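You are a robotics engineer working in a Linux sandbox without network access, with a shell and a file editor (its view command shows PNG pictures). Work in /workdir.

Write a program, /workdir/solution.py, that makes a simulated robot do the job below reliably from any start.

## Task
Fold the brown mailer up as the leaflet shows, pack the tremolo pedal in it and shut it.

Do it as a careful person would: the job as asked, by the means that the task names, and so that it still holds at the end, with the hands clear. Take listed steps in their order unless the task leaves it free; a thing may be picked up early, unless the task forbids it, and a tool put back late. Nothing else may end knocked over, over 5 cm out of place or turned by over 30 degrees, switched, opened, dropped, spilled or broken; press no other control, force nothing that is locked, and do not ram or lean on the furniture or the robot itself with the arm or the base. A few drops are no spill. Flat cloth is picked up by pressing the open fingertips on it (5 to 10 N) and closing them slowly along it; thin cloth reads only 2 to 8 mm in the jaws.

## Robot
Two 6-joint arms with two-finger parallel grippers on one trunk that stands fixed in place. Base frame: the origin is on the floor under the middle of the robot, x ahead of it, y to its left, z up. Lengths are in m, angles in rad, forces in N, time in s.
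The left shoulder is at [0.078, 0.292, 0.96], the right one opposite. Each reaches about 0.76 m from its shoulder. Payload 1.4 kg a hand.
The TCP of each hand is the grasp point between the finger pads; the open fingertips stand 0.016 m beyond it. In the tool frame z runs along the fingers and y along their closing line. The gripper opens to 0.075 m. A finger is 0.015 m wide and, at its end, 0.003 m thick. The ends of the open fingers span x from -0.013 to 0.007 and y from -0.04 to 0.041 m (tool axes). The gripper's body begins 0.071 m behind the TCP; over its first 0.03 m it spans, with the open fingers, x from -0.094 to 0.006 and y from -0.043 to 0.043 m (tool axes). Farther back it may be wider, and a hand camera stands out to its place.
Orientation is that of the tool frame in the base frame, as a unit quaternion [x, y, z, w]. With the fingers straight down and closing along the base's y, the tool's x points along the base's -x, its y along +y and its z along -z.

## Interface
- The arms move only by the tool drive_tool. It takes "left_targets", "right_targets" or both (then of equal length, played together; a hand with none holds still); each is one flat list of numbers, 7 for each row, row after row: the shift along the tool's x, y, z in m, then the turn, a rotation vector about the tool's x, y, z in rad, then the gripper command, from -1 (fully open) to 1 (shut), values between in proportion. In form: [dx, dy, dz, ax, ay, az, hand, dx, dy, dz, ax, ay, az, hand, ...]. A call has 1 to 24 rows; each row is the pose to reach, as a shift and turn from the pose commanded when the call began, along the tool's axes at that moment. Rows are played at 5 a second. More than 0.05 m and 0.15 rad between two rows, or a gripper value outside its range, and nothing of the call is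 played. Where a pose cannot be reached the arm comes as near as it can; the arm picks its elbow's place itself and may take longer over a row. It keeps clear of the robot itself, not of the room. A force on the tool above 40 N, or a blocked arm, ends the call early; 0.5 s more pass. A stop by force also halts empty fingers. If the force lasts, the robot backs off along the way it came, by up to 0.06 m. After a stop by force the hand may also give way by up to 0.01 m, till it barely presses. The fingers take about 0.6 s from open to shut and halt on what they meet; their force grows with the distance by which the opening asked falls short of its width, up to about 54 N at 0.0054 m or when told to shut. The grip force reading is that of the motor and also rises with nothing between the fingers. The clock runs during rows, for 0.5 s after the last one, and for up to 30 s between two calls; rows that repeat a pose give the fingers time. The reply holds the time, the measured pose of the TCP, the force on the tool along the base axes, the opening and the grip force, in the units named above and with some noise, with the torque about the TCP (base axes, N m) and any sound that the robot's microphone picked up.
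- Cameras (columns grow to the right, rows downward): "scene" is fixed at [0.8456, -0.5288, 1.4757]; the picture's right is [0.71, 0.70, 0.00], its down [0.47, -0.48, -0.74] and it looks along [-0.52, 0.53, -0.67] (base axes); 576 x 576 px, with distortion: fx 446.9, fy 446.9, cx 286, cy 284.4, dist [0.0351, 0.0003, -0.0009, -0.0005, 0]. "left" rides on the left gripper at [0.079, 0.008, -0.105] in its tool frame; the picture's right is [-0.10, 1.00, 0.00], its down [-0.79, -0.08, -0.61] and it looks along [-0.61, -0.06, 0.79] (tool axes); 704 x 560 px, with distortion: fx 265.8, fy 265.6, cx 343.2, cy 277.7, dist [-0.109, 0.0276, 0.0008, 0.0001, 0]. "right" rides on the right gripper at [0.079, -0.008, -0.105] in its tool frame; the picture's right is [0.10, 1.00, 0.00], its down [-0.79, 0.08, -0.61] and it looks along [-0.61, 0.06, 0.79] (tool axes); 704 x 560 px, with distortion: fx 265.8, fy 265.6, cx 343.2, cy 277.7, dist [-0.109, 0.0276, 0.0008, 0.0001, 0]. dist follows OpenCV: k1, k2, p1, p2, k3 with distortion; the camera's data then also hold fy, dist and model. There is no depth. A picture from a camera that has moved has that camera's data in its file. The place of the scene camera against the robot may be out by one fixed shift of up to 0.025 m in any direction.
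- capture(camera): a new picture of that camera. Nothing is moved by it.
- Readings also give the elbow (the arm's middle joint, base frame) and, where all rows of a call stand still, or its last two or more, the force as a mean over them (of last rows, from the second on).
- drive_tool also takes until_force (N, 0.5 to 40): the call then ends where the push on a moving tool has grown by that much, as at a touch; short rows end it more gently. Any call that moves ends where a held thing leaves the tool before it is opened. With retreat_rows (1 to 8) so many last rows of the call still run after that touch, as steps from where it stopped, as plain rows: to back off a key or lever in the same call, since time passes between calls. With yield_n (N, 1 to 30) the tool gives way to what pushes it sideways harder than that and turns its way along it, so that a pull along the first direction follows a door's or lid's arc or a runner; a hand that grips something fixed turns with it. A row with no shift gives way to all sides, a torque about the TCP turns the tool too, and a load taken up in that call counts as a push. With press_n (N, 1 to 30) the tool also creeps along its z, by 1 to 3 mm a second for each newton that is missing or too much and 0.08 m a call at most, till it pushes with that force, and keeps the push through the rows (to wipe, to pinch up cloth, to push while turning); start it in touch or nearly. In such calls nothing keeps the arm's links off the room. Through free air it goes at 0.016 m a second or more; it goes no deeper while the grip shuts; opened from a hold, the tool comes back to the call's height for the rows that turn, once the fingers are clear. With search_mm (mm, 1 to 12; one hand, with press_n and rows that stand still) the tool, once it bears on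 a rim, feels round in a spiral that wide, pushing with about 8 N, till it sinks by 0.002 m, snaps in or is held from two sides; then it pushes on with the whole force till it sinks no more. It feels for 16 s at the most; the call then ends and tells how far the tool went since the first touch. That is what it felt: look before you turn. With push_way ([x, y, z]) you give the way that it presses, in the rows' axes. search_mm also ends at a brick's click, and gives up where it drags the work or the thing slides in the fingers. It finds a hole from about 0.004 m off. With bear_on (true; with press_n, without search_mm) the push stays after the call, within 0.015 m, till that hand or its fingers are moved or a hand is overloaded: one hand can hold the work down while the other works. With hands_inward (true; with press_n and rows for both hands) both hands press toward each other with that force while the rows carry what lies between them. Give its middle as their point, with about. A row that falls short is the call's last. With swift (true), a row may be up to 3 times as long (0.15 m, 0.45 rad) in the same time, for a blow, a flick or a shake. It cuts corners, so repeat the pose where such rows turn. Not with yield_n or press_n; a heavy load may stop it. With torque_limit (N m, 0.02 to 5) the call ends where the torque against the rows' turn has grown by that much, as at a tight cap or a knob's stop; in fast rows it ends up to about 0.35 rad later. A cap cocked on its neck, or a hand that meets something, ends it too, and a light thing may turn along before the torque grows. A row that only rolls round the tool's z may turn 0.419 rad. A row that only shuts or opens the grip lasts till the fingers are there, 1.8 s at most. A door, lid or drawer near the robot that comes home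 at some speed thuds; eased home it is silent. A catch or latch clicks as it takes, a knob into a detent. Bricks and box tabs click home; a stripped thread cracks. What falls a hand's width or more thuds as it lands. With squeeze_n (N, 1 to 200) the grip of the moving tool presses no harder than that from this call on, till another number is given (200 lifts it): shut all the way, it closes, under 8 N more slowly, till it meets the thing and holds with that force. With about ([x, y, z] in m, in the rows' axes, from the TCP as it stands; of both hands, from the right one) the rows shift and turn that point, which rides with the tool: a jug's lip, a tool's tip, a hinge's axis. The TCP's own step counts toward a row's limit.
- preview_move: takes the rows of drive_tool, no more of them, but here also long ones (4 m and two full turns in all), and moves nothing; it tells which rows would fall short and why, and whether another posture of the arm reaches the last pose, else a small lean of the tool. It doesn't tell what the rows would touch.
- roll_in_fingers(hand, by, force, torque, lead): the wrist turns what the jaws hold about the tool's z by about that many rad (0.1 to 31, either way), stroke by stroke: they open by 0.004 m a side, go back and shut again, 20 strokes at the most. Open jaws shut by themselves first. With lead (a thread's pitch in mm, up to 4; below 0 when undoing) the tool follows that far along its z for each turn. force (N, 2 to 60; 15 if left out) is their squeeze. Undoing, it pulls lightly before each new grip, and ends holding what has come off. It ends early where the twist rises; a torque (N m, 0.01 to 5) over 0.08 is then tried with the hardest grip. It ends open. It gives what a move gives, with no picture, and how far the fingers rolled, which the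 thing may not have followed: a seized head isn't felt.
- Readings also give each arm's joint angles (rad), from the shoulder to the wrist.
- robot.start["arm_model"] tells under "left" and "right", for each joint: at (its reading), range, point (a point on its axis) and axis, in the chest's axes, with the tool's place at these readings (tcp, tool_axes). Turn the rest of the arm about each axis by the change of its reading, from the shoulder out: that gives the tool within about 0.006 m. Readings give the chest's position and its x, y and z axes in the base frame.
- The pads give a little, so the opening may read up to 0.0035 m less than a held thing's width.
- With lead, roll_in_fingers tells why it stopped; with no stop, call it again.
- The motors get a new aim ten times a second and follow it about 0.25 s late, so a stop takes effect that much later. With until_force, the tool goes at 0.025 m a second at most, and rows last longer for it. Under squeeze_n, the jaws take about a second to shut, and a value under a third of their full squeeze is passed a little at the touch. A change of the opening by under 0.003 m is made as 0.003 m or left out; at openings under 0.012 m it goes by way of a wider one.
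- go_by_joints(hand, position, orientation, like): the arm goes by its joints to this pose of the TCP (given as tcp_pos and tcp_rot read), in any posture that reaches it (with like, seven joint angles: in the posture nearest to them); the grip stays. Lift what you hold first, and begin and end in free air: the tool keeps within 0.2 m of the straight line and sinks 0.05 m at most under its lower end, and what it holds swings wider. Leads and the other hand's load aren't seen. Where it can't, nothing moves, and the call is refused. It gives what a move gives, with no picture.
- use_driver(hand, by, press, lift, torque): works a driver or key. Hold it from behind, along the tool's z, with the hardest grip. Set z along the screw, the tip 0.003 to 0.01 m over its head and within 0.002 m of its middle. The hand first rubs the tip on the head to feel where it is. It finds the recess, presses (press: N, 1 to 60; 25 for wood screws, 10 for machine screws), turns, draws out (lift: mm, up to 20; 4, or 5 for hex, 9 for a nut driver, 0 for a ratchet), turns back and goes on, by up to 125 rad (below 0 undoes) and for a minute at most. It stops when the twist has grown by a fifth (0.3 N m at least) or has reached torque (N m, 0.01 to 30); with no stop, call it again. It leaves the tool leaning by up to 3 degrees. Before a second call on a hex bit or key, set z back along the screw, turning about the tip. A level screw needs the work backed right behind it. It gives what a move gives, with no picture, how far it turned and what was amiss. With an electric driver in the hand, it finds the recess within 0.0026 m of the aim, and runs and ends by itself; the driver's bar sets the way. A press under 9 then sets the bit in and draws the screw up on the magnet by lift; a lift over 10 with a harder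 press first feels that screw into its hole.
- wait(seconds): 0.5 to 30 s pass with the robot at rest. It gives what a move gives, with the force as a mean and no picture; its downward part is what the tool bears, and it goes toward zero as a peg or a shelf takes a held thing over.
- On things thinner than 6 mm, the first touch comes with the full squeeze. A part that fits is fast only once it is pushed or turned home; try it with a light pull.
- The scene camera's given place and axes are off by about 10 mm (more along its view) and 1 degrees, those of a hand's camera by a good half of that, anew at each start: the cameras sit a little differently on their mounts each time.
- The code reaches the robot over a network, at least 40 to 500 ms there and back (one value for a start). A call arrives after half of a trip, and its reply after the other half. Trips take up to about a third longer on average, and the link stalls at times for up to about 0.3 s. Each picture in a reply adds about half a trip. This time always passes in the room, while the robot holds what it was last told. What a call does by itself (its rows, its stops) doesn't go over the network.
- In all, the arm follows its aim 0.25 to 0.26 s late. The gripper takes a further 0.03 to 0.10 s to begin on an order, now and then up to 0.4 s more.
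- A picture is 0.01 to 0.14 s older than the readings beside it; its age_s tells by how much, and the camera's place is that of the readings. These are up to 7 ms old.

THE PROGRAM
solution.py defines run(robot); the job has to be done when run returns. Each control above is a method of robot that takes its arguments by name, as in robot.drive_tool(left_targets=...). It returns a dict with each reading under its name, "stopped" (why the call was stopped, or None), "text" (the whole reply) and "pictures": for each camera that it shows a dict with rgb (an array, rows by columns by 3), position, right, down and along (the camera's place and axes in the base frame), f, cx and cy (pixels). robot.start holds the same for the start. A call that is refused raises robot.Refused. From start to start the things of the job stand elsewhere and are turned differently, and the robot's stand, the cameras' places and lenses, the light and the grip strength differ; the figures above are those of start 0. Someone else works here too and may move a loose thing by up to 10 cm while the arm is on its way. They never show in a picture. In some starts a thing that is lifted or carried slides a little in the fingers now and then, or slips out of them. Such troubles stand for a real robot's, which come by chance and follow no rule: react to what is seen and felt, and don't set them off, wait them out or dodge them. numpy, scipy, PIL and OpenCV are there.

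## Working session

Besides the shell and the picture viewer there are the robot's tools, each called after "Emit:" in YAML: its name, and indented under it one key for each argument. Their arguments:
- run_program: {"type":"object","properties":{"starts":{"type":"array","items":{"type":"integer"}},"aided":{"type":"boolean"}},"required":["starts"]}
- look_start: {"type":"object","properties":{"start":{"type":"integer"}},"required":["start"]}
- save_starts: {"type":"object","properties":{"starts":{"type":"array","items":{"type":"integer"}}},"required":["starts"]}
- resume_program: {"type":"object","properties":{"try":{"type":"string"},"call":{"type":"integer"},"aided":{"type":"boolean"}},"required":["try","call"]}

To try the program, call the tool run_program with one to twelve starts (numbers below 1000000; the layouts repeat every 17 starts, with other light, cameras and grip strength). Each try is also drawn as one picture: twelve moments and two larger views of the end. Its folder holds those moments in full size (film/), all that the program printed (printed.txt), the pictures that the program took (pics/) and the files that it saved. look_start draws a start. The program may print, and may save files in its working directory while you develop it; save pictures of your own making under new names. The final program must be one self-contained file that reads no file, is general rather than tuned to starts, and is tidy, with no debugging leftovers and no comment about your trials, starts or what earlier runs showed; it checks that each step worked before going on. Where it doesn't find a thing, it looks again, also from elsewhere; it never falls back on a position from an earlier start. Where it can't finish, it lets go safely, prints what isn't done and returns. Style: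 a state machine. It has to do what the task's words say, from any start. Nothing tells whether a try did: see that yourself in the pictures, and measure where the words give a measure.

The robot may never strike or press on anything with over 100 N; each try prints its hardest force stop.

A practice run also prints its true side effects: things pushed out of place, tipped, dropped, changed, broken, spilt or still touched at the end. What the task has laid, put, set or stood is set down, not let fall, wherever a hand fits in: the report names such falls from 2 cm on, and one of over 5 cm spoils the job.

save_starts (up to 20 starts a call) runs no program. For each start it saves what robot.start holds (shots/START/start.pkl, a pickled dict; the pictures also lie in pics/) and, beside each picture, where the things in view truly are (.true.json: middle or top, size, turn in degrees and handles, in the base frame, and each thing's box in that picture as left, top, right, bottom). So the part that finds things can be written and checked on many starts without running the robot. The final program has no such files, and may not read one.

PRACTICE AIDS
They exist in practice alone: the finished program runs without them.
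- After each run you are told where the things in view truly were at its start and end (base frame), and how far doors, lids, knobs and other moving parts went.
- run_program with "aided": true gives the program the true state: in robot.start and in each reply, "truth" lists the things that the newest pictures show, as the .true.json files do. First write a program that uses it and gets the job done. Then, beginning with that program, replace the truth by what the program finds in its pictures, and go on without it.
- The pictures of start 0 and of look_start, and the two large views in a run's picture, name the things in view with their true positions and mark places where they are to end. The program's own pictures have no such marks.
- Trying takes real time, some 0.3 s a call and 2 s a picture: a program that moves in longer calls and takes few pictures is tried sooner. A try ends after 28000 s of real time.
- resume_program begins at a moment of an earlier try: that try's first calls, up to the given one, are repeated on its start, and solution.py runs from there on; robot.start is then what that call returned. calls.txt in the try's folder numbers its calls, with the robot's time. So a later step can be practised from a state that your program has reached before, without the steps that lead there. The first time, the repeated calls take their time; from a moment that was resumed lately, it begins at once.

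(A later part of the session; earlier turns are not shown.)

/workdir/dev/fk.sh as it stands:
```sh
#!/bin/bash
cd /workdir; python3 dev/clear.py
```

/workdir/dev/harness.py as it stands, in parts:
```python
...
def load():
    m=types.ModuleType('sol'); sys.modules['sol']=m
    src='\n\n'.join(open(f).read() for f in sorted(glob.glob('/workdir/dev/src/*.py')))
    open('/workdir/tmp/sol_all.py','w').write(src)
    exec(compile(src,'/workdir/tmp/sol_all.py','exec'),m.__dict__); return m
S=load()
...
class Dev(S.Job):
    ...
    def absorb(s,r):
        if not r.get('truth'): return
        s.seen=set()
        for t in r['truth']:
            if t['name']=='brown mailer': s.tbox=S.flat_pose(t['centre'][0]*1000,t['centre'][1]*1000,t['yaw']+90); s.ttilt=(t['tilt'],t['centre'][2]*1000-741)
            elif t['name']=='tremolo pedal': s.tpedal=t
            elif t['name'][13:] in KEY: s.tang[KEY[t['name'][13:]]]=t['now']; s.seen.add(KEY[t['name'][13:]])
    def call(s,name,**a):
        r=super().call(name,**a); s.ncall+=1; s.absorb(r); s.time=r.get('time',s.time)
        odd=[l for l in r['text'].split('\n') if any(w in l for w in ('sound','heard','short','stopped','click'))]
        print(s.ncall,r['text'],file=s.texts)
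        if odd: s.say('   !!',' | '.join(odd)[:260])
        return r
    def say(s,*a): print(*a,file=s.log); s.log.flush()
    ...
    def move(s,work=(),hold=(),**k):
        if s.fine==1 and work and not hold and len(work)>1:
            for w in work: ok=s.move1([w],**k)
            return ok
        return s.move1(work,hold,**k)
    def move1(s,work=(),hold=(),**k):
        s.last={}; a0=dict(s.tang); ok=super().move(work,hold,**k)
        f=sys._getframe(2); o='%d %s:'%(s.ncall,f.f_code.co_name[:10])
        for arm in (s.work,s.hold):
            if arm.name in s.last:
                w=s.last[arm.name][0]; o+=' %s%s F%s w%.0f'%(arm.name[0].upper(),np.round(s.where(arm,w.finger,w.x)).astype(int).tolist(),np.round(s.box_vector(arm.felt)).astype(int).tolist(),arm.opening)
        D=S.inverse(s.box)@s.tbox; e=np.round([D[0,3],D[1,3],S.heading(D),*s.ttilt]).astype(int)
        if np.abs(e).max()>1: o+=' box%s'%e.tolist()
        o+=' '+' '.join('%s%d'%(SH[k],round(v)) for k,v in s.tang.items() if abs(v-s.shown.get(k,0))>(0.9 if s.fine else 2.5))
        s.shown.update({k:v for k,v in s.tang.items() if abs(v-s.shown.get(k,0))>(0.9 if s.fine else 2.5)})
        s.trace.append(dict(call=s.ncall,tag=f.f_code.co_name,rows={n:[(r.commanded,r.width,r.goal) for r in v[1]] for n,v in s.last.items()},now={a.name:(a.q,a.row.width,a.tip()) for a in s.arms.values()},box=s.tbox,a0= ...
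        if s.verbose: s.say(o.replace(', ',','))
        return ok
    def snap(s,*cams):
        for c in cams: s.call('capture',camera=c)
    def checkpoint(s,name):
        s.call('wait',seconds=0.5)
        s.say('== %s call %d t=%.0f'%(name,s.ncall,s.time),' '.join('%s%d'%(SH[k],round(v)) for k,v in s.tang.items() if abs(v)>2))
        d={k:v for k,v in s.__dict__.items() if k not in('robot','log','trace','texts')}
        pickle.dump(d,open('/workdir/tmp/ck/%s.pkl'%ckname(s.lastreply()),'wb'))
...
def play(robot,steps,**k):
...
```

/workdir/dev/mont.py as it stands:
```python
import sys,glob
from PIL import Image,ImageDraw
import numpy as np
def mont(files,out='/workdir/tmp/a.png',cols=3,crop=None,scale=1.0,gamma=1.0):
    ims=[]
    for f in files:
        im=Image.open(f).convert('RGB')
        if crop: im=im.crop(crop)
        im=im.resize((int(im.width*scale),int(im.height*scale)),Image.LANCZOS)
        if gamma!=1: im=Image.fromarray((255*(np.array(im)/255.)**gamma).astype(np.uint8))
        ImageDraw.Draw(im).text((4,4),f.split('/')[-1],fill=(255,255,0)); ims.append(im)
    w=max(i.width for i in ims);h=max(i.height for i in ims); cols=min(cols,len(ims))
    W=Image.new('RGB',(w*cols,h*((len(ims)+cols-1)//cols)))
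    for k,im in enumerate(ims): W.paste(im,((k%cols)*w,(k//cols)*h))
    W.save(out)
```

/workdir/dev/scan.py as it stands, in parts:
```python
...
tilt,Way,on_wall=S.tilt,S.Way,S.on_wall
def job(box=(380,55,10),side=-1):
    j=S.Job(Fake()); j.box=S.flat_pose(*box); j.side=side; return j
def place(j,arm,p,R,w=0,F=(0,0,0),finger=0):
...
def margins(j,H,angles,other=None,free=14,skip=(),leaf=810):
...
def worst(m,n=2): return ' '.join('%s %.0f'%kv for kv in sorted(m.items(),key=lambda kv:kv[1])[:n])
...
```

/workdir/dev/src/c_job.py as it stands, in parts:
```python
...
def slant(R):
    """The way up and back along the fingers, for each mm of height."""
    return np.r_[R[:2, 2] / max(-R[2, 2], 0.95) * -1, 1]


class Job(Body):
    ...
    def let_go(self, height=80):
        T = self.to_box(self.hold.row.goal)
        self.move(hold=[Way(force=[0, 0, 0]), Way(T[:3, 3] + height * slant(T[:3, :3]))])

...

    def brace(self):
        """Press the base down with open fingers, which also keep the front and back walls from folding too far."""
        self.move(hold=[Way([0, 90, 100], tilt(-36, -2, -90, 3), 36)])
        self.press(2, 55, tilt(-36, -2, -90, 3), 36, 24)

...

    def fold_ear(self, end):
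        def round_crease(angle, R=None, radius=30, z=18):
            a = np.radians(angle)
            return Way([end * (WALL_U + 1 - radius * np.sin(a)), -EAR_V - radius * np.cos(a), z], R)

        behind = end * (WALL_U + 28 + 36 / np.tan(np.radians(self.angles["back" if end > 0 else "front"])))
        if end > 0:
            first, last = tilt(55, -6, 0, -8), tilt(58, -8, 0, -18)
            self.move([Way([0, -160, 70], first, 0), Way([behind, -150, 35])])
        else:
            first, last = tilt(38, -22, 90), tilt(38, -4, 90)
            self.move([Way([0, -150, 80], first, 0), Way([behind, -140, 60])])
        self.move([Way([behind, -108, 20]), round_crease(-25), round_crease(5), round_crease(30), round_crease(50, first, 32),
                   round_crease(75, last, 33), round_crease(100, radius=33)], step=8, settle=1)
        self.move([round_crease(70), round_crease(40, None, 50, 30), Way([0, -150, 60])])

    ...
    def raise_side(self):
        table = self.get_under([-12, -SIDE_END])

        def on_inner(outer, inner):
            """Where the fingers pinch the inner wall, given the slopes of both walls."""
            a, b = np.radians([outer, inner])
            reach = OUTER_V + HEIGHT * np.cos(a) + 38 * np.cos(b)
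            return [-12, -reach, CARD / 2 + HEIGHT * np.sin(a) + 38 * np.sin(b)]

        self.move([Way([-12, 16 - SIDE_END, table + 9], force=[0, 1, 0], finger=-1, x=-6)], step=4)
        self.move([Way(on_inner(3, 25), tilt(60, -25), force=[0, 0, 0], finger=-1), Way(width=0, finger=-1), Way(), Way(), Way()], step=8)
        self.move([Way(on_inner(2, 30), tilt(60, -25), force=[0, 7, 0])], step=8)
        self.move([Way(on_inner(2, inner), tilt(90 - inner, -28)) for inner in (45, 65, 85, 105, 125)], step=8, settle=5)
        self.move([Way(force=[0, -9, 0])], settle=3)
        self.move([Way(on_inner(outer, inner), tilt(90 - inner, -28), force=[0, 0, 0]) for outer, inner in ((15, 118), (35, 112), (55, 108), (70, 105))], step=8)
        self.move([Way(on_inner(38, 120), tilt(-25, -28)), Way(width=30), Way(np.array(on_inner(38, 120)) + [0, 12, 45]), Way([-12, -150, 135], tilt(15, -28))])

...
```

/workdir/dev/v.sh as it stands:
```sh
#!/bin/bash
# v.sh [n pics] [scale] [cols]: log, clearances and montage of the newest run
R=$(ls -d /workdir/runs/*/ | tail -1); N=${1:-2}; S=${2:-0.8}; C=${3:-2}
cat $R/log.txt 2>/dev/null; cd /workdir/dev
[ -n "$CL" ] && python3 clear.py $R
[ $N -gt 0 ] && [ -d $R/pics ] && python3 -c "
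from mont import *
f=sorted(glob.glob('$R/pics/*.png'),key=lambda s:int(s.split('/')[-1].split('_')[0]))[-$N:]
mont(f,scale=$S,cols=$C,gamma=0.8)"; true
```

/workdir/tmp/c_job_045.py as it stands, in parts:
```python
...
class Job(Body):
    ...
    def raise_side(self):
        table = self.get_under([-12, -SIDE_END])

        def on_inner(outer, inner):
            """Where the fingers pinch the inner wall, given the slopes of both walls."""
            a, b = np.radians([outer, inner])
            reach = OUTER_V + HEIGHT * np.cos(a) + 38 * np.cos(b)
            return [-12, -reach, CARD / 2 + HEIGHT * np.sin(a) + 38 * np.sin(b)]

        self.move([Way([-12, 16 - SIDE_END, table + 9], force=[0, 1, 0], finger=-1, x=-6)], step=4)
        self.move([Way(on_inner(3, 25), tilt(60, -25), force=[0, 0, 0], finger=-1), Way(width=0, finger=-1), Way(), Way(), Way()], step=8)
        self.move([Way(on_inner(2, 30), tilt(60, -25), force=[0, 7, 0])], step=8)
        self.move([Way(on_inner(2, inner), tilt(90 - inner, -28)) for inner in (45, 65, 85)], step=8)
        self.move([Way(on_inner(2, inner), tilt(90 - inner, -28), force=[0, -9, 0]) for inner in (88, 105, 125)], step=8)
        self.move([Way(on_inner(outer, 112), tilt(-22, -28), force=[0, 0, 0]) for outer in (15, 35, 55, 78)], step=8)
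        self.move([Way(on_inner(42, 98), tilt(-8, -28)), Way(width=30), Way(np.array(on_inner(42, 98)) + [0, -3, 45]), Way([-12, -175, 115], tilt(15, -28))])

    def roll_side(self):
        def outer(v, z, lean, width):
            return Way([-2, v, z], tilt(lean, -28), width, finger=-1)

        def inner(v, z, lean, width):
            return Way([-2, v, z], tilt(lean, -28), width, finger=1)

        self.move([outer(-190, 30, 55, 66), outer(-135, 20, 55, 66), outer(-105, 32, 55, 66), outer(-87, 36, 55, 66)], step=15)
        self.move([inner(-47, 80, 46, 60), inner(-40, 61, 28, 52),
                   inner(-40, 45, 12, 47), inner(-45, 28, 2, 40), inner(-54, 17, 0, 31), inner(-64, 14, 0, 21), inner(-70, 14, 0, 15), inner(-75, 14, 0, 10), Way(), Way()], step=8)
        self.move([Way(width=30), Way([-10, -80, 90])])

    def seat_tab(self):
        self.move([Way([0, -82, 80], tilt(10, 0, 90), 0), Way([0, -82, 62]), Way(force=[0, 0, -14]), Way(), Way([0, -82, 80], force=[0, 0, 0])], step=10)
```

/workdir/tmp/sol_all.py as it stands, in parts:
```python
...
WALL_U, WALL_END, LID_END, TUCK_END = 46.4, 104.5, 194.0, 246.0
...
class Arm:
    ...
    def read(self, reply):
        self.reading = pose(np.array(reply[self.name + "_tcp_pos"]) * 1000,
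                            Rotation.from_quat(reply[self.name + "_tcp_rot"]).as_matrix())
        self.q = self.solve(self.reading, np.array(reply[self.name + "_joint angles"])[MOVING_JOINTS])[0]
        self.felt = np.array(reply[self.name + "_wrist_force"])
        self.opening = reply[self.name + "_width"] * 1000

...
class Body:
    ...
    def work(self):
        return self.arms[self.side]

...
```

```bash
cd /workdir; cat > /tmp/s2.py <<'E'
import sys; sys.path.insert(0,'/workdir/dev')
from scan import *
ang={'front':88,'back':93,('wing',1):25,('front ear',1):-15,('back ear',1):-15,('front ear',-1):90,('back ear',-1):90,('outer',-1):36,('top',-1):60,('inner',-1):45}
j=job((385,52,8),-1)
for p in ((3,55),(8,55),(3,40)):
  for c in ((-20,-12,-90),(-20,-9,-90),(-12,-10,-90),(-12,-13,-90),(-20,-12,-90,10),(-20,-12,-90,-10)):
    H=place(j,j.hold,(*p,2.7),tilt(*c),0,(0,0,-16)); print(p,c,worst(margins(j,H,ang,skip=['base']),4))
E
python3 /tmp/s2.py
```

```text
(3, 55) (-20, -12, -90) plate~F -1 plate~lfe 0 plate~lw 2 plate~L 7
(3, 55) (-20, -9, -90) plate~lw -2 plate~F 0 plate~lfe 2 plate~L 3
(3, 55) (-12, -10, -90) plate~F 2 plate~lw 4 plate~L 5 plate~lfe 7
(3, 55) (-12, -13, -90) plate~F 0 plate~lfe 6 plate~lw 7 plate~L 9
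(3, 55) (-20, -12, -90, 10) plate~L -2 plate~F -1 plate~lw 5 plate~lfe 6
(3, 55) (-20, -12, -90, -10) plate~lw -2 plate~lfe -0 plate~F 1 plate~L 5
(8, 55) (-20, -12, -90) plate~F -2 plate~lw -2 plate~lfe -1 plate~L 2
(8, 55) (-20, -9, -90) plate~lw -2 plate~L -2 plate~F 1 plate~lfe 2
(8, 55) (-12, -10, -90) plate~lw -1 plate~L -0 plate~F 2 plate~lfe 7
(8, 55) (-12, -13, -90) plate~F -1 plate~lw 3 plate~L 4 plate~lfe 6
(8, 55) (-20, -12, -90, 10) plate~F -2 plate~L -2 plate~lw 1 plate~lfe 7
(8, 55) (-20, -12, -90, -10) plate~lw -2 plate~L 0 plate~F 1 plate~lfe 3
(3, 40) (-20, -12, -90) plate~F -2 plate~L 7 plate~lw 8 f-11~lfe 12
(3, 40) (-20, -9, -90) plate~F 0 plate~L 3 plate~lw 3 plate~lfe 12
(3, 40) (-12, -10, -90) plate~F 2 plate~L 5 plate~lw 10 plate~B 19
(3, 40) (-12, -13, -90) plate~F 0 plate~L 9 plate~lw 14 f-11~lfe 17
(3, 40) (-20, -12, -90, 10) plate~L -2 plate~F -1 plate~T 11 plate~lw 12
(3, 40) (-20, -12, -90, -10) plate~F -2 plate~lfe 3 plate~lw 4 plate~L 4
```

```bash
cd /workdir; cat > /tmp/s1.py <<'E'
import sys; sys.path.insert(0,'/workdir/dev')
from scan import *
def on_inner(outer, inner):
    a, b = np.radians([outer, inner]); reach = 83.3 + 58 * np.cos(a) + 38 * np.cos(b)
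    return [-12, -reach, 1.35 + 58 * np.sin(a) + 38 * np.sin(b)]
boxes=((385,52,2),(385,52,14))
def search(side,ang,wf,cands,ps,w):
  W={b:wf(job(b,side)) for b in boxes}; out=[]
  for b in boxes:
    print([worst({k:v for k,v in margins(job(b,side),x,{},skip=list(S.PANELS)).items()},1) for x in W[b]])
  for c in cands:
    for p in ps:
      m={}
      for box in boxes:
        j=job(box,side); H=place(j,j.hold,p,tilt(*c),w,(0,0,-24))
        for k,v in margins(j,H,ang,skip=['base','front']).items(): m[k]=min(m.get(k,99),v)
        if min(m.values())<-5: break
        tA=cKDTree(H['A']); tB=cKDTree(H['B'])
        for i,x in enumerate(W[box]): m['w%d'%i]=min(m.get('w%d'%i,99),min(tA.query(x['A'],distance_upper_bound=40)[0].min(),tB.query(x['B'],distance_upper_bound=40)[0].min(),40)-5)
      out.append((min(m.values()),c,p,worst(m,5)))
  for o in sorted(out,reverse=True)[:5]: print(o[1:])
wf=lambda j:[place(j,j.work,on_inner(2,125),tilt(-35,-28),2,(0,7,0)),place(j,j.work,on_inner(70,105),tilt(-15,-28),2),place(j,j.work,(-3,-40,45),tilt(12,-33),47,finger=1),place(j,j.work,(-3,-80,20),tilt(0,-33),9),
   place(j,j.work,(0,-54,12),tilt(38,0,90),75),place(j,j.work,(-15,-75,18),tilt(38,-4,90),0),place(j,j.work,(15,-75,18),tilt(58,-8,0,-18),0),place(j,j.work,(-12,-200,8),tilt(48,-25),40,finger=-1)]
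ang={'front':90,'back':91,('wing',1):25,('front ear',1):-15,('back ear',1):-15,('front ear',-1):90,('back ear',-1):90}
search(-1,ang,wf,list(itertools.product((-25,-32,-40,-48),(0,),(-90,))),[(-46.4,v,32) for v in (30,40,50)],3)
ang={'front':90,'back':91,('wing',1):25,('front ear',1):90,('back ear',1):90,('front ear',-1):90,('back ear',-1):90,('outer',-1):90,('top',-1):85,('inner',-1):95}
search(1,ang,wf,list(itertools.product((-25,-32,-40,-48),(0,),(-90,))),[(-46.4,v,32) for v in (30,40,50)],3)
E
python3 /tmp/s1.py
```

```text
['table 47', 'j4 65', 'table 55', 'table 42', 'table 32', 'table 37', 'table 15', 'table 16']
['table 47', 'j4 78', 'table 55', 'table 42', 'table 32', 'table 37', 'table 15', 'table 16']
((-48, 0, -90), (-46.4, 50, 32), 'w0 -3 f-10~lfe -2 plate~lw 24 cam~li 31 table 33')
((-48, 0, -90), (-46.4, 40, 32), 'w0 -3 f-11~lfe -2 plate~lw 24 cam~li 31 table 33')
((-40, 0, -90), (-46.4, 30, 32), 'w0 -3 f-11~lfe 8 w4 21 w2 28 plate~lw 29')
((-40, 0, -90), (-46.4, 50, 32), 'w0 -4 f-11~lfe -2 plate~lw 24 w1 35 w2 35')
((-40, 0, -90), (-46.4, 40, 32), 'w0 -4 f-11~lfe 2 plate~lw 25 w4 30 w1 35')
['table 47', 'body 71', 'elbow 48', 'table 42', 'table 32', 'table 37', 'table 15', 'table 16']
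['body 44', 'body 63', 'elbow 47', 'table 42', 'table 32', 'table 37', 'table 15', 'body 10']
((-40, 0, -90), (-46.4, 30, 32), 'w0 -1 f-11~ri 3 f-11~rt 3 f-11~rfe 8 f11~ro 8')
((-32, 0, -90), (-46.4, 50, 32), 'f-11~rt -2 f-10~ri -2 f-11~rfe 0 f11~ro 1 w0 3')
((-40, 0, -90), (-46.4, 50, 32), 'f-10~rfe -2 f11~ro -2 f-11~rt -2 f-10~ri -2 w0 15')
((-40, 0, -90), (-46.4, 40, 32), 'f-11~rt -2 f-11~ri -2 f-11~rfe 1 f-11~ro 2 w0 7')
((-48, 0, -90), (-46.4, 50, 32), 'f-10~rfe -2 f10~ro -2 f-11~rt -2 f-10~ri -2 w0 27')
```

```bash
cd /workdir; cat > solution.py <<'E'
import sys; sys.path.insert(0,'/workdir/dev')
from harness import *
Way=S.Way; tilt=S.tilt; on_wall=S.on_wall; square_to_wall=S.square_to_wall
def fine(j): j.fine=1
def mid(j): j.fine=2
def coarse(j): j.fine=0
def pic(j): j.snap('scene')
def ang(j): j.say('      ',' '.join('%s%.1f'%(SH[k],j.tang[k]) for k in (('outer',j.side),('top',j.side),('inner',j.side),'front','back')))
def roll(self):
        def outer(v, z, lean, width):
            return Way([-3, v, z], tilt(lean, -31), width, finger=-1)
        def inner(v, z, lean, width):
            return Way([-3, v, z], tilt(lean, -31), width, finger=1)
        self.move([outer(-190, 30, 55, 66), outer(-135, 20, 55, 66), outer(-105, 32, 55, 66), outer(-87, 36, 55, 66)], step=15)
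        self.move([inner(-47, 80, 46, 60), inner(-40, 61, 28, 52), inner(-40, 45, 12, 47), inner(-45, 30, 2, 40), inner(-54, 24, 0, 31)], step=8); ang(self)
        self.move([inner(-63, 25, 0, 22), inner(-69, 28, 0, 16)], step=8); ang(self)
        self.move([Way([-3, -80.3, 29], width=0), Way(), Way(), Way()]); ang(self)
        self.move([Way(), Way(), Way()], squeeze_n=4); ang(self)
        for z,f in ((27,-4),(24,-8),(21,-10)):
            self.move([Way([-3, -80.3, z], force=[0, 0, f])], settle=1); ang(self)
        self.move([Way(width=26)], squeeze_n=200); ang(self)
        self.move([Way(force=[0, 0, 0]), Way([-20, -80, 75])]); ang(self)
def run(robot):
    play(robot,['locate',ang,mid,roll])
E
```

```text
(no output)
```

Emit:
resume_program:
  try: "060_start15"
  call: 78
  aided: true

```text
start 15: the program ran to its end; ended at 246 s after 11 calls; force stops 0; side effects: pedal box is still touched; picture: runs/062_start15/film.png
truly, at the start (base frame, m): brown mailer middle [0.38, 0.055, 0.741], turned -80.0 degrees; tremolo pedal middle [0.605, -0.161, 0.756], turned 73.0 degrees; brown mailer inside top [0.384, 0.055, 0.743], turned -80.0 degrees; brown mailer left front ear middle [0.29, 0.141, 0.741], turned to -0.0 degrees (shut 90.0, open 0.0); brown mailer left outer wall middle [0.361, 0.166, 0.741], turned to -0.0 degrees (shut 90.0, open 0.0); brown mailer front wall middle [0.306, 0.042, 0.741], turned to 0.0 degrees (shut 90.0, open 0.0); brown mailer right front ear middle [0.324, -0.056, 0.741], turned to -0.0 degrees (shut 90.0, open 0.0); brown mailer left wall top middle [0.355, 0.198, 0.741], turned to -0.0 degrees (shut 90.0, open 0.0); brown mailer right inner wall middle [0.41, -0.119, 0.741], turned to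 -0.0 degrees (shut 90.0, open 0.0); brown mailer right wall top middle [0.404, -0.088, 0.741], turned to -0.0 degrees (shut 90.0, open 0.0); brown mailer right outer wall middle [0.399, -0.056, 0.741], turned to -0.0 degrees (shut 90.0, open 0.0); brown mailer left inner wall middle [0.35, 0.229, 0.741], turned to -0.0 degrees (shut 90.0, open 0.0); brown mailer left back ear middle [0.436, 0.166, 0.741], turned to 0.0 degrees (shut 90.0, open 0.0); brown mailer back wall middle [0.454, 0.068, 0.741], turned to -0.0 degrees (shut 90.0, open 0.0); brown mailer right back ear middle [0.469, -0.031, 0.741], turned to 0.0 degrees (shut 90.0, open 0.0); brown mailer left lid wing middle [0.511, 0.172, 0.741], turned to 0.0 degrees (shut 90.0, open 0.0)
truly, at the end (base frame, m): brown mailer middle [0.39, 0.055, 0.741], turned -80.0 degrees; tremolo pedal middle [0.605, -0.161, 0.756], turned 73.0 degrees; brown mailer inside top [0.394, 0.056, 0.743], turned -80.0 degrees; brown mailer right wall top middle [0.404, -0.024, 0.8], turned to 78.3 degrees (shut 90.0, open 0.0); brown mailer right front ear middle [0.376, -0.029, 0.77], turned to 89.4 degrees (shut 90.0, open 0.0); brown mailer left outer wall middle [0.371, 0.166, 0.742], turned to 0.7 degrees (shut 90.0, open 0.0); brown mailer right inner wall middle [0.403, -0.02, 0.773], turned to 100.8 degrees (shut 90.0, open 0.0); brown mailer right outer wall middle [0.404, -0.027, 0.771], turned to 89.6 degrees (shut 90.0, open 0.0); brown mailer left front ear middle [0.321, 0.144, 0.769], turned to -15.0 degrees (shut 90.0, open 0.0); brown mailer left back ear middle [0.428, 0.162, 0.768], turned to -14.8 degrees (shut 90.0, open 0.0); brown mailer front wall middle [0.343, 0.047, 0.77], turned to 87.4 degrees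 (shut 90.0, open 0.0); brown mailer back wall middle [0.44, 0.063, 0.77], turned to 81.9 degrees (shut 90.0, open 0.0); brown mailer right back ear middle [0.434, -0.019, 0.772], turned to 89.3 degrees (shut 90.0, open 0.0); brown mailer right lid wing middle [0.464, -0.026, 0.843], turned to 6.9 degrees (shut 90.0, open 0.0); brown mailer left wall top middle [0.366, 0.198, 0.742], turned to 0.0 degrees (shut 90.0, open 0.0); brown mailer left lid wing middle [0.427, 0.154, 0.844], turned to 24.7 degrees (shut 90.0, open 0.0)
truly, parts that move: brown mailer left front ear turns from 90 (shut) to 0 (open) degrees: -0 at the start, -30.7 to 0.1 on the way, -15 at the end; brown mailer left outer wall turns from 90 (shut) to 0 (open) degrees: -0 at the start, -0 to 0.9 on the way, 0.7 at the end; brown mailer front wall turns from 90 (shut) to 0 (open) degrees: 0 at the start, 0 to 147.6 on the way, 87.4 at the end; brown mailer right front ear turns from 90 (shut) to 0 (open) degrees: -0 at the start, -30.7 to 158.9 on the way, 89.4 at the end; brown mailer left wall top turns from 90 (shut) to 0 (open) degrees: -0 at the start, -0 to -0 on the way, 0 at the end; brown mailer right inner wall turns from 90 (shut) to 0 (open) degrees: -0 at the start, -0.2 to 112.3 on the way, 100.8 at the end; brown mailer right wall top turns from 90 (shut) to 0 (open) degrees: -0 at the start, -0.2 to 88.9 on the way, 78.3 at the end; brown mailer right outer wall turns from 90 (shut) to 0 (open) degrees: -0 at the start, -0 to 90 on the way, 89.6 at the end
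```

```bash
cd /workdir; dev/v.sh 0
```

```text
== locate call 79 t=228 lfe-15 F88 rfe89 ri21 rt31 ro36 lbe-15 B82 rbe88 lw25 rw7
       ro36.5 rt30.8 ri20.7 F87.6 B81.8
80 roll: R[-3,-91,32] F[-1,-1,1] w66 ri31 rt44 ro78 L-1
81 roll: R[0,-52,27] F[-1,-1,2] w30 ri60 rt89 ro90 rbe89
       ro89.9 rt88.9 ri60.1 F87.6 B81.9
82 roll: R[1,-67,28] F[2,-1,-2] w18 ri83 rt83
       ro89.3 rt82.9 ri83.2 F87.6 B81.9
83 roll: R[2,-79,28] F[3,3,-3] w8 ri112 rt68
       ro90.0 rt67.7 ri112.3 F87.5 B81.9
84 roll: R[1,-79,28] F[2,1,-4] w9 
       ro90.0 rt67.7 ri112.3 F87.5 B81.9
85 roll: R[0,-79,27] F[-2,-1,4] w9 ri111 rt69
       ro90.0 rt69.3 ri110.8 F87.5 B81.9
86 roll: R[0,-79,24] F[0,0,8] w9 ri104 rt76
       ro89.8 rt75.8 ri104.4 F87.5 B81.9
87 roll: R[-2,-79,19] F[2,2,5] w9 ri101 rt79
       ro89.7 rt79.4 ri101.0 F87.5 B81.9
88 roll: R[-16,-86,12] F[0,0,1] w26 rt78
       ro89.6 rt78.3 ri100.8 F87.5 B81.9
89 roll: R[-19,-80,72] F[2,1,-1] w26 
       ro89.6 rt78.3 ri100.8 F87.4 B81.9
```

```bash
cd /workdir; cat >> solution.py <<'E'
def seat(self):
    self.move([Way([0, -78, 85], tilt(10, -10, 90), 0), Way([0, -78, 63])]); ang(self)
    for f in (4,8,12,16,20,25,30):
        self.move([Way(force=[0, 0, -f])],settle=1); ang(self)
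    self.move([Way([0, -79, 80], force=[0, 0, 0])], step=10); ang(self)
def ck(j): j.checkpoint('ck')
def run(robot):
    play(robot,['locate',roll,ck,mid,seat,ck])
E
```

```text
(no output)
```

Emit:
resume_program:
  try: "060_start15"
  call: 78
  aided: true

```text
start 15: the program ran to its end; ended at 264 s after 23 calls; force stops 0; side effects: pedal box is still touched; pedal box flap is still touched; picture: runs/063_start15/film.png
truly, at the start (base frame, m): brown mailer middle [0.38, 0.055, 0.741], turned -80.0 degrees; tremolo pedal middle [0.605, -0.161, 0.756], turned 73.0 degrees; brown mailer inside top [0.384, 0.055, 0.743], turned -80.0 degrees; brown mailer left front ear middle [0.29, 0.141, 0.741], turned to -0.0 degrees (shut 90.0, open 0.0); brown mailer left outer wall middle [0.361, 0.166, 0.741], turned to -0.0 degrees (shut 90.0, open 0.0); brown mailer front wall middle [0.306, 0.042, 0.741], turned to 0.0 degrees (shut 90.0, open 0.0); brown mailer right front ear middle [0.324, -0.056, 0.741], turned to -0.0 degrees (shut 90.0, open 0.0); brown mailer left wall top middle [0.355, 0.198, 0.741], turned to -0.0 degrees (shut 90.0, open 0.0); brown mailer right inner wall middle [0.41, -0.119, 0.741], turned to -0.0 degrees (shut 90.0, open 0.0); brown mailer right wall top middle [0.404, -0.088, 0.741], turned to -0.0 degrees (shut 90.0, open 0.0); brown mailer right outer wall middle [0.399, -0.056, 0.741], turned to -0.0 degrees (shut 90.0, open 0.0); brown mailer left inner wall middle [0.35, 0.229, 0.741], turned to -0.0 degrees (shut 90.0, open 0.0); brown mailer left back ear middle [0.436, 0.166, 0.741], turned to 0.0 degrees (shut 90.0, open 0.0); brown mailer back wall middle [0.454, 0.068, 0.741], turned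 to -0.0 degrees (shut 90.0, open 0.0); brown mailer right back ear middle [0.469, -0.031, 0.741], turned to 0.0 degrees (shut 90.0, open 0.0); brown mailer left lid wing middle [0.511, 0.172, 0.741], turned to 0.0 degrees (shut 90.0, open 0.0)
truly, at the end (base frame, m): brown mailer middle [0.389, 0.055, 0.741], turned -81.0 degrees; tremolo pedal middle [0.605, -0.161, 0.756], turned 73.0 degrees; brown mailer inside top [0.393, 0.056, 0.743], turned -81.0 degrees; brown mailer right inner wall middle [0.405, -0.038, 0.802], turned to 65.1 degrees (shut 90.0, open 0.0); brown mailer left outer wall middle [0.371, 0.166, 0.742], turned to 0.7 degrees (shut 90.0, open 0.0); brown mailer right wall top middle [0.409, -0.064, 0.789], turned to 45.6 degrees (shut 90.0, open 0.0); brown mailer right lid wing middle [0.462, -0.027, 0.843], turned to 6.9 degrees (shut 90.0, open 0.0); brown mailer left front ear middle [0.321, 0.144, 0.769], turned to -14.9 degrees (shut 90.0, open 0.0); brown mailer right front ear middle [0.375, -0.029, 0.77], turned to 88.8 degrees (shut 90.0, open 0.0); brown mailer left back ear middle [0.428, 0.162, 0.768], turned to -14.8 degrees (shut 90.0, open 0.0); brown mailer front wall middle [0.342, 0.047, 0.77], turned to 87.5 degrees (shut 90.0, open 0.0); brown mailer right back ear middle [0.432, -0.02, 0.771], turned to 88.3 degrees (shut 90.0, open 0.0); brown mailer right outer wall middle [0.406, -0.046, 0.764], turned to 49.7 degrees (shut 90.0, open 0.0); brown mailer back wall middle [0.439, 0.063, 0.77], turned to 82.5 degrees (shut 90.0, open 0.0); brown mailer left wall top middle [0.366, 0.198, 0.742], turned to 0.0 degrees (shut 90.0, open 0.0); brown mailer lid middle [0.45, 0.065, 0.843], turned to -1.7 degrees (shut 90.0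, open 0.0)
truly, parts that move: brown mailer left front ear turns from 90 (shut) to 0 (open) degrees: -0 at the start, -15 to -0 on the way, -14.9 at the end; brown mailer left outer wall turns from 90 (shut) to 0 (open) degrees: -0 at the start, -0 to 0.8 on the way, 0.7 at the end; brown mailer front wall turns from 90 (shut) to 0 (open) degrees: 0 at the start, 0 to 87.6 on the way, 87.5 at the end; brown mailer right front ear turns from 90 (shut) to 0 (open) degrees: -0 at the start, -0 to 89.6 on the way, 88.8 at the end; brown mailer left wall top turns from 90 (shut) to 0 (open) degrees: -0 at the start, -0 to -0 on the way, 0 at the end; brown mailer right inner wall turns from 90 (shut) to 0 (open) degrees: -0 at the start, -0 to 112.2 on the way, 65.1 at the end; brown mailer right wall top turns from 90 (shut) to 0 (open) degrees: -0 at the start, -0 to 87.8 on the way, 45.6 at the end; brown mailer right outer wall turns from 90 (shut) to 0 (open) degrees: -0 at the start, -0 to 90.2 on the way, 49.7 at the end
```

```bash
cd /workdir; dev/v.sh 0
```

```text
== locate call 79 t=228 lfe-15 F88 rfe89 ri21 rt31 ro36 lbe-15 B82 rbe88 lw25 rw7
80 roll: R[-3,-90,32] F[1,-1,0] w66 ri31 rt44 ro78
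81 roll: R[0,-51,27] F[-1,0,2] w32 ri59 rt88 ro90
       ro90.2 rt87.8 ri58.8 F87.6 B81.9
   !! stopped in row 3 (right hand): the held thing left the tool; the commanded pose is now the measured one
83 roll: R[0,-67,28] F[2,0,-3] w15 ri97 rt74
       ro89.2 rt74.5 ri96.7 F87.6 B81.9
84 roll: R[0,-79,29] F[3,2,0] w9 ri112 rt68
       ro90.0 rt67.9 ri112.1 F87.5 B81.8
85 roll: R[0,-79,29] F[2,2,0] w9 
       ro90.0 rt67.9 ri112.1 F87.5 B81.8
86 roll: R[-1,-79,27] F[1,1,0] w9 
       ro90.0 rt67.7 ri112.2 F87.5 B81.8
87 roll: R[-2,-79,25] F[-1,0,11] w9 
       ro90.0 rt67.7 ri112.2 F87.5 B81.8
88 roll: R[-2,-80,24] F[-4,0,21] w9 
       ro90.0 rt67.9 ri112.1 F87.5 B81.8
89 roll: R[-16,-84,12] F[0,1,2] w26 ri107
       ro89.6 rt68.6 ri106.7 F87.5 B81.8
90 roll: R[-20,-80,75] F[0,0,-1] w26 ri65 rt46 ro51
       ro51.3 rt45.5 ri65.2 F87.5 B81.8
== ck call 91 t=248 lfe-15 F88 rfe89 ri65 rt46 ro51 lbe-15 B82 rbe88 lw25 rw7
92 seat: R[0,-79,65] F[-1,-1,1] w0 ri66 L-1
       ro51.3 rt46.3 ri66.3 F87.5 B81.8
93 seat: R[-3,-80,61] F[-1,-1,0] w0 ri69 rt48 ro50
       ro50.3 rt48.5 ri69.2 F87.5 B81.8
94 seat: R[-5,-81,59] F[1,0,1] w0 ri70
       ro50.0 rt49.2 ri70.2 F87.5 B81.8
95 seat: R[-5,-81,58] F[-1,0,6] w0 
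       ro50.0 rt49.1 ri70.3 F87.5 B81.8
96 seat: R[-6,-81,57] F[1,1,13] w0 
       ro50.1 rt49.1 ri70.4 F87.5 B81.9
97 seat: R[-7,-82,56] F[1,0,17] w0 rbe89
       ro50.1 rt49.1 ri70.5 F87.5 B82.0
98 seat: R[-9,-82,54] F[1,-1,21] w0 
       ro50.1 rt49.1 ri70.7 F87.5 B82.2
99 seat: R[-11,-83,52] F[1,-1,27] w0 rbe90
       ro50.0 rt49.1 ri70.8 F87.5 B82.4
100 seat: R[0,-80,80] F[1,1,0] w0 ri65 rt46 rbe88
       ro49.7 rt45.6 ri65.1 F87.5 B82.5
== ck call 101 t=264 lfe-15 F88 rfe89 ri65 rt46 ro50 lbe-15 B82 rbe88 lw25 rw7
```

```bash
cd /workdir; for r in 062 063; do echo $r; grep -E "^[0-9]+ |right_grasp|right_width" runs/${r}_start15/texts.txt | tr '\n' ' ' | sed 's/right_//g' | cut -c1-1200; echo; done; sed -n 1,30p runs/063_start15/texts.txt | cut -c1-200
```

```text
062
79 time: 227.6 width: 0.0301 grasp_force: 0.1 80 time: 231.3 width: 0.0659 grasp_force: 1.0 81 time: 234.4 width: 0.0298 grasp_force: 1.3 82 time: 235.6 width: 0.0176 grasp_force: 6.9 83 time: 237.0 width: 0.0083 grasp_force: 52.0 84 time: 238.2 width: 0.0091 grasp_force: 5.6 85 time: 239.5 width: 0.0091 grasp_force: 6.0 86 time: 240.7 width: 0.0093 grasp_force: 6.3 87 time: 242.2 width: 0.0094 grasp_force: 5.3 88 time: 243.6 width: 0.0256 grasp_force: 0.3 89 time: 245.6 width: 0.0256 grasp_force: 0.0 

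063
79 time: 227.6 width: 0.0301 grasp_force: 0.1 80 time: 231.3 width: 0.0659 grasp_force: 0.8 81 time: 234.6 width: 0.0318 grasp_force: 0.9 82 time: 236.5 width: 0.0154 grasp_force: 8.9 83 time: 237.4 width: 0.0146 grasp_force: 4.2 84 time: 238.9 width: 0.0086 grasp_force: 28.4 85 time: 240.1 width: 0.0086 grasp_force: 28.6 86 time: 241.3 width: 0.0086 grasp_force: 28.8 87 time: 242.5 width: 0.0086 grasp_force: 28.7 88 time: 243.5 width: 0.0086 grasp_force: 28.4 89 time: 244.7 width: 0.0259 grasp_force: 0.3 90 time: 246.8 width: 0.0258 grasp_force: 0.1 91 time: 247.8 width: 0.0258 grasp_force: 0.0 92 time: 251.3 width: 0.0 grasp_force: 40.3 93 time: 252.5 width: 0.0 grasp_force: 40.2 94 time: 253.7 width: 0.0 grasp_force: 39.5 95 time: 254.9 width: 0.0 grasp_force: 40.0 96 time: 256.1 width: 0.0 grasp_force: 40.3 97 time: 257.4 width: 0.0 grasp_force: 40.0 98 time: 258.6 width: 0.0 grasp_force: 40.1 99 time: 259.8 width: 0.0 grasp_force: 40.7 100 time: 262.6 width: 0.0 grasp_force: 40.4 101 time: 263.6 width: 0.0 grasp_force: 39.7 

79 time: 227.6
left_tcp_pos: [0.373, 0.1088, 0.756]
left_tcp_rot: [0.612, 0.735, -0.175, 0.234]
left_wrist_force: [1.0, 1.7, 25.0]
left_mean force: [0.13, 1.86, 25.26]
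left_moment: [-0.15, 0.36, -0.01]
left_width: 0.0398
left_grasp_force: 0.1
left_joint angles: [0.431, 0.513, 0.0, 2.234, 0.0, 1.115, -0.864]
left_elbow: [0.196, 0.237, 1.1901]
right_tcp_pos: [0.4007, -0.123, 0.8729]
right_tcp_rot: [-0.013, 0.959, 0.157, 0.235]
right_wrist_force: [1.1, -0.6, -0.1]
right_mean force: [0.86, 0.13, -0.02]
right_moment: [-0.03, 0.01, 0.01]
right_width: 0.0301
right_grasp_force: 0.1
right_joint angles: [0.384, 0.192, 0.0, 2.133, 0.253, 1.454, 0.391]
right_elbow: [0.1251, -0.2742, 1.2189]
chest position: [-0.0003, 0.0, 0.96]
chest axes: [[1.0, 0.0, 0.0003], [0.0, 1.0, 0.0001], [-0.0003, -0.0001, 1.0]]
80 time: 231.3
left_tcp_pos: [0.3731, 0.1088, 0.756]
left_tcp_rot: [0.612, 0.735, -0.175, 0.234]
left_wrist_force: [0.0, 1.8, 25.8]
left_moment: [-0.19, 0.36, -0.02]
left_width: 0.0398
left_grasp_force: 0.1
left_joint angles: [0.431, 0.513, 0.0, 2.234, 0.0, 1.115, -0.864]
left_elbow: [0.196, 0.237, 1.1901]
```

```bash
cd /workdir/dev; python3 - <<'E'
from harness import *
a,t=pickle.load(open('../runs/051_start15/trace.pkl','rb'))
for x in t[:9]: print(x['call'],[x['a1'].get((k,-1)) for k in ('outer','top','inner')],x['a1']['front'],x['a1']['back'])
E
cd ..; ls runs/051_start15; grep -n -B22 -A3 click runs/051_start15/texts.txt | cut -c1-200 | tail -40; grep -c . runs/051_start15/calls.txt; tail -32 runs/051_start15/calls.txt | head -12 | cut -c1-250
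```

```text
121 [80.7, 41.4, 28.6] 72.3 63.6
122 [90.6, 77.3, 89.8] 72.0 63.6
123 [89.7, 72.9, 107.3] 72.0 63.6
124 [89.7, 73.0, 107.3] 72.0 63.6
125 [90.0, 80.6, 99.9] 72.0 63.6
126 [90.0, 81.4, 99.1] 72.0 63.6
127 [89.3, 79.8, 99.4] 72.0 63.6
130 [89.3, 79.8, 99.4] 72.0 63.6
133 [89.3, 79.8, 99.4] 72.0 63.6
calls.txt
film
film.png
log.txt
pics
printed.txt
solution.py
texts.txt
trace.pkl
102-chest position: [-0.0005, -0.0001, 0.9601]
103-chest axes: [[1.0, 0.0, 0.0007], [0.0, 1.0, 0.0001], [-0.0007, -0.0001, 1.0]]
104-125 time: 229.7
105-left_tcp_pos: [0.3745, 0.1077, 0.7543]
106-left_tcp_rot: [0.635, 0.716, -0.183, 0.226]
107-left_wrist_force: [-0.3, 2.5, 26.6]
108-left_moment: [-0.15, 0.33, 0.05]
109-left_width: 0.0358
110-left_grasp_force: 0.0
111-left_joint angles: [0.424, 0.534, 0.0, 2.197, 0.052, 1.089, -0.937]
112-left_elbow: [0.201, 0.2358, 1.187]
113-right_tcp_pos: [0.382, -0.0301, 0.7703]
114-right_tcp_rot: [-0.013, 0.969, 0.022, 0.247]
115-right_wrist_force: [-3.7, -0.2, 31.2]
116-right_moment: [-0.05, -0.2, -0.02]
117-right_width: 0.009
118-right_grasp_force: 29.9
119-right_joint angles: [0.75, 0.606, 0.0, 1.955, 0.168, 1.864, 0.661]
120-right_elbow: [0.1851, -0.1841, 1.1769]
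121-right joints allow a turn about the tool's z of: [1.396, -2.793]
122-chest position: [-0.0006, -0.0001, 0.9601]
123-chest axes: [[1.0, 0.0, 0.0008], [0.0, 1.0, 0.0], [-0.0008, 0.0, 1.0]]
124:heard: click
125-126 time: 231.9
126-left_tcp_pos: [0.3745, 0.1077, 0.7543]
127-left_tcp_rot: [0.634, 0.716, -0.183, 0.226]
149
118 215.6 s wait
119 216.7 s wait
120 217.7 s wait
121 221.4 s drive_tool
122 225.1 s drive_tool
123 226.5 s drive_tool
124 228.1 s drive_tool
125 229.7 s drive_tool
126 231.9 s drive_tool
127 233.6 s drive_tool
128 234.7 s wait
129 240.2 s drive_tool
```

```bash
cd /workdir; python3 - <<'E'
s=open('dev/src/c_job.py').read()
a=s.index('    def brace(self)'); b=s.index('    def fold_ear')
s=s[:a]+'''    def hold_front(self):
        """Pinch the front wall, which sets it upright, and press the box down by it."""
        R, p = tilt(-36, 0, -90), np.array([-WALL_U, 33, 34])
        self.move(hold=[Way(p + 75 * slant(R), R, 44), Way(p)], step=12)
        self.move(hold=[Way(width=0), Way(), Way(), Way(force=[0, 0, -22])])

    def release_front(self):
        self.move(hold=[Way(force=[0, 0, 0]), Way(width=30), Way()])
        self.let_go(60)

'''+s[b:]
a=s.index('        self.move([Way(on_inner(2, inner), tilt(90 - inner, -28)) for inner in (45, 65, 85')
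s=s[:a]+'''        self.move([Way(on_inner(2, inner), tilt(90 - inner, -28)) for inner in (45, 65, 85)], step=8)
        self.move([Way(on_inner(2, inner), tilt(90 - inner, -28), force=[0, -7, 0]) for inner in (90, 100, 112)], step=8)
        self.move([Way(on_inner(outer, 112), tilt(-22, -28), force=[0, 0, 0]) for outer in (15, 35, 55, 75)], step=8)
        self.move([Way(on_inner(42, 98), tilt(-8, -28)), Way(width=30), Way(np.array(on_inner(42, 98)) + [0, -3, 45]), Way([-12, -175, 115], tilt(15, -28))])

    def roll_side(self):
        def outer(v, z, lean, width):
            return Way([-3, v, z], tilt(lean, -32), width, finger=-1)

        def inner(v, z, lean, width):
            return Way([-3, v, z], tilt(lean, -32), width, finger=1)

        self.move([outer(-190, 30, 55, 66), outer(-135, 20, 55, 66), outer(-105, 32, 55, 66), outer(-87, 36, 55, 66)], step=15)
        self.move([inner(-47, 80, 46, 60), inner(-40, 61, 28, 52), inner(-40, 45, 12, 47), inner(-45, 30, 2, 40), inner(-54, 24, 0, 31)], step=8)
        self.move([inner(-63, 25, 0, 22), inner(-69, 28, 0, 16), Way([-3, -80.3, 30], width=0), Way(), Way(), Way(), Way()], step=8, squeeze_n=14)
        for z, push in ((27, 6), (24, 12), (20, 18)):
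            self.move([Way([-3, -80.3, z], force=[0, 0, -push])], settle=1)
        self.move([Way(force=[0, 0, -4])])
        self.move([Way(width=26, force=[0, 0, 0]), Way([-20, -80, 75])], squeeze_n=200)

    def square_back(self):
        self.move([Way([20, -170, 190], tilt(30, -8, 90), 0), Way([125, -150, 195]), Way([125, -45, 195])])
        self.move([Way([36, -45, 200]), Way(), Way()], step=10)
        self.move([Way([80, -45, 200]), Way([80, -150, 200]), Way([0, -175, 150], tilt(30, -20))], step=15)
'''
open('dev/src/c_job.py','w').write(s)
h=open('dev/harness.py').read()
h=h.replace("""            if arm.name in s.last:
""","""            if arm.name in s.last:
                if s.grasp[arm.name]>2 and arm.opening>1: o+=' g%.0f'%s.grasp[arm.name]
""").replace("s.ncall+=1; s.absorb(r);","s.ncall+=1; s.absorb(r); s.grasp={n:r.get(n+'_grasp_force',0) for n in ('left','right')};")
open('dev/harness.py','w').write(h)
E
cat > dev/head.py <<'E'
import sys; sys.path.insert(0,'/workdir/dev')
from harness import *
Way=S.Way; tilt=S.tilt; on_wall=S.on_wall; square_to_wall=S.square_to_wall
def fine(j): j.fine=1
def mid(j): j.fine=2
def coarse(j): j.fine=0
def pic(j): j.snap('scene')
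def ck(j): j.checkpoint('ck')
def left(j): j.side=1
def right(j): j.side=-1
def ang(j): j.say('      ',' '.join('%s%.1f'%(SH[k],j.tang[k]) for k in (('outer',j.side),('top',j.side),('inner',j.side),'front','back')))
E
cat > dev/w.sh <<'E'
#!/bin/bash
# w.sh : write solution.py from stdin with the dev header
(echo "import sys; sys.path.insert(0,'/workdir/dev')"; echo "from head import *"; cat) > /workdir/solution.py
E
chmod +x dev/w.sh; dev/w.sh <<'E'
def seat(self):
    self.move([Way([0, -78, 85], tilt(10, -10, 90), 0), Way([0, -78, 63])]); ang(self)
    for f in (8,16,24):
        self.move([Way(force=[0, 0, -f])],settle=1); ang(self)
    self.move([Way([0, -79, 80], force=[0, 0, 0])], step=10); ang(self)
def run(robot):
    play(robot,[right,'locate',mid,'hold_front','locate',('fold_ear',-1),('fold_ear',1),'set_ears','locate','raise_side','locate','square_back','locate','roll_side',seat,ck])
E
dev/fk.sh
```

```text
31 square_bac r j3 -5; r miss -4
32 square_bac r j3 -47; cmd r j3 -50
33 square_bac r j3 -84; cmd r j3 -87
36 roll_side r j3 -113; cmd r j3 -115; r.fore table -37
37 roll_side r j3 -111; r.fore table -20; cmd r j3 -113
38 roll_side r j3 -88; cmd r j3 -91
39 roll_side r j3 -89; cmd r j3 -91
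40 roll_side r j3 -89; cmd r j3 -92
41 roll_side r j3 -89; cmd r j3 -92
42 roll_side r j3 -89; cmd r j3 -92
43 roll_side r j3 -89; cmd r j3 -92
45 seat r j3 -88; cmd r j3 -90; L.plate R.plate 2; L.plate R.f11 3; L.f11 R.f11 1
46 seat r j3 -70; L.f11 R.f11 1; cmd r j3 -73
47 seat r j3 -70; L.f11 R.f11 1; cmd r j3 -74
48 seat r j3 -70; L.f11 R.f11 1; cmd r j3 -74
49 seat r j3 -70; L.plate R.f-11 1; cmd r j3 -74; L.f11 R.f11 1; L.plate R.f11 0
```

```bash
cd /workdir; cat > /tmp/s2.py <<'E'
import sys; sys.path.insert(0,'/workdir/dev')
from scan import *
j=job((385,52,8),-1); print(np.degrees(j.work.limits).round())
for p,c in (((-12,-175,115),(15,-28)),((20,-170,190),(30,-8,90)),((125,-150,195),(30,-8,90)),((125,-45,195),(30,-8,90)),((36,-45,200),(30,-8,90)),((20,-170,190),(30,-8,0)),((125,-150,195),(30,-8,0)),((125,-45,195),(30,-8,0)),((36,-45,200),(30,-8,0))):
    H=place(j,j.work,p,tilt(*c)); print(p,c,np.degrees(H['q']).round(),round(H['miss']))
E
python3 /tmp/s2.py
```

```text
[[-148.  173.]
 [ -88.  118.]
 [   2.  175.]
 [ -88.   88.]
 [   2.  178.]
 [-118.  118.]]
(-12, -175, 115) (15, -28) [ 23.  10. 123.  15.  84.  20.] 0
(20, -170, 190) (30, -8, 90) [ 21.  19.  92.  53.  63. -71.] 0
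(125, -150, 195) (30, -8, 90) [ 20.  47.  46.  71.  63. -72.] 0
(125, -45, 195) (30, -8, 90) [ 32.  66.  11.  82.  67. -60.] 2
(36, -45, 200) (30, -8, 90) [ 36.  30.  74.  53.  68. -55.] 0
(20, -170, 190) (30, -8, 0) [14. 28. 82. 58. 61. 11.] 0
(125, -150, 195) (30, -8, 0) [15. 61. 26. 81. 62. 12.] 11
(125, -45, 195) (30, -8, 0) [26. 70.  8. 83. 65. 24.] 27
(36, -45, 200) (30, -8, 0) [29. 37. 66. 57. 66. 28.] 0
```

```bash
cd /workdir; cat > /tmp/s2.py <<'E'
import sys; sys.path.insert(0,'/workdir/dev')
from scan import *
j=job((385,52,8),-1); print(np.degrees(j.work.limits).round())
for c in ((58,0,0),(58,0,0,-15),(45,0,0,-15),(58,0,45,-20),(58,-10,0,-15)):
  for p in ((112,-130,165),(112,-52,165),(38,-52,165)):
    H=place(j,j.work,p,tilt(*c)); print(p,c,np.degrees(H['q']).round(),round(H['miss']))
E
python3 /tmp/s2.py
```

```text
[[-148.  173.]
 [ -88.  118.]
 [   2.  175.]
 [ -88.   88.]
 [   2.  178.]
 [-118.  118.]]
(112, -130, 165) (58, 0, 0) [10. 77. 14. 86. 32.  4.] 0
(112, -52, 165) (58, 0, 0) [18. 68. 33. 63. 33. 19.] 0
(38, -52, 165) (58, 0, 0) [20. 43. 79. 39. 34. 22.] 0
(112, -130, 165) (58, 0, 0, -15) [ 9. 47. 73. 36. 36. 29.] 0
(112, -52, 165) (58, 0, 0, -15) [19. 47. 75. 24. 40. 42.] 0
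(38, -52, 165) (58, 0, 0, -15) [ 20.  32. 102.  11.  41.  44.] 0
(112, -130, 165) (45, 0, 0, -15) [12. 49. 61. 52. 48. 26.] 0
(112, -52, 165) (45, 0, 0, -15) [21. 51. 59. 45. 51. 37.] 0
(38, -52, 165) (45, 0, 0, -15) [23. 33. 90. 30. 52. 40.] 0
(112, -130, 165) (58, 0, 45, -20) [12. 39. 82. 26. 39. -5.] 0
(112, -52, 165) (58, 0, 45, -20) [21. 40. 82. 17. 45.  6.] 0
(38, -52, 165) (58, 0, 45, -20) [ 24.  25. 106.   6.  47.   9.] 0
(112, -130, 165) (58, -10, 0, -15) [10. 37. 92. 13. 42. 40.] 0
(112, -52, 165) (58, -10, 0, -15) [20. 38. 91.  5. 48. 51.] 0
(38, -52, 165) (58, -10, 0, -15) [ 22.  25. 114.  -6.  50.  53.] 0
```

```bash
cd /workdir; python3 - <<'E'
s=open('dev/src/c_job.py').read()
a=s.index('    def square_back')
s=s[:a]+'''    def square_back(self):
        self.move([Way([20, -170, 165], tilt(55, 0, 0, -12), 0), Way([118, -135, 165]), Way([118, -54, 165])])
        self.move([Way([44, -54, 170]), Way(), Way()], step=10)
        self.move([Way([75, -54, 170]), Way([75, -135, 170]), Way([0, -190, 130], tilt(45, -20))], step=15)
'''
open('dev/src/c_job.py','w').write(s)
E
dev/fk.sh
```

```text
45 seat L.plate R.plate 2; L.plate R.f11 3; L.f11 R.f11 1
46 seat L.f11 R.f11 1
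47 seat L.f11 R.f11 1
48 seat L.f11 R.f11 1
49 seat L.plate R.f-11 1; L.f11 R.f11 1; L.plate R.f11 0
```

```bash
cd /workdir; sed -i 's/tilt(10, -10, 90)/tilt(5, -25, 0)/' solution.py; dev/fk.sh
```

```text
(no output)
```

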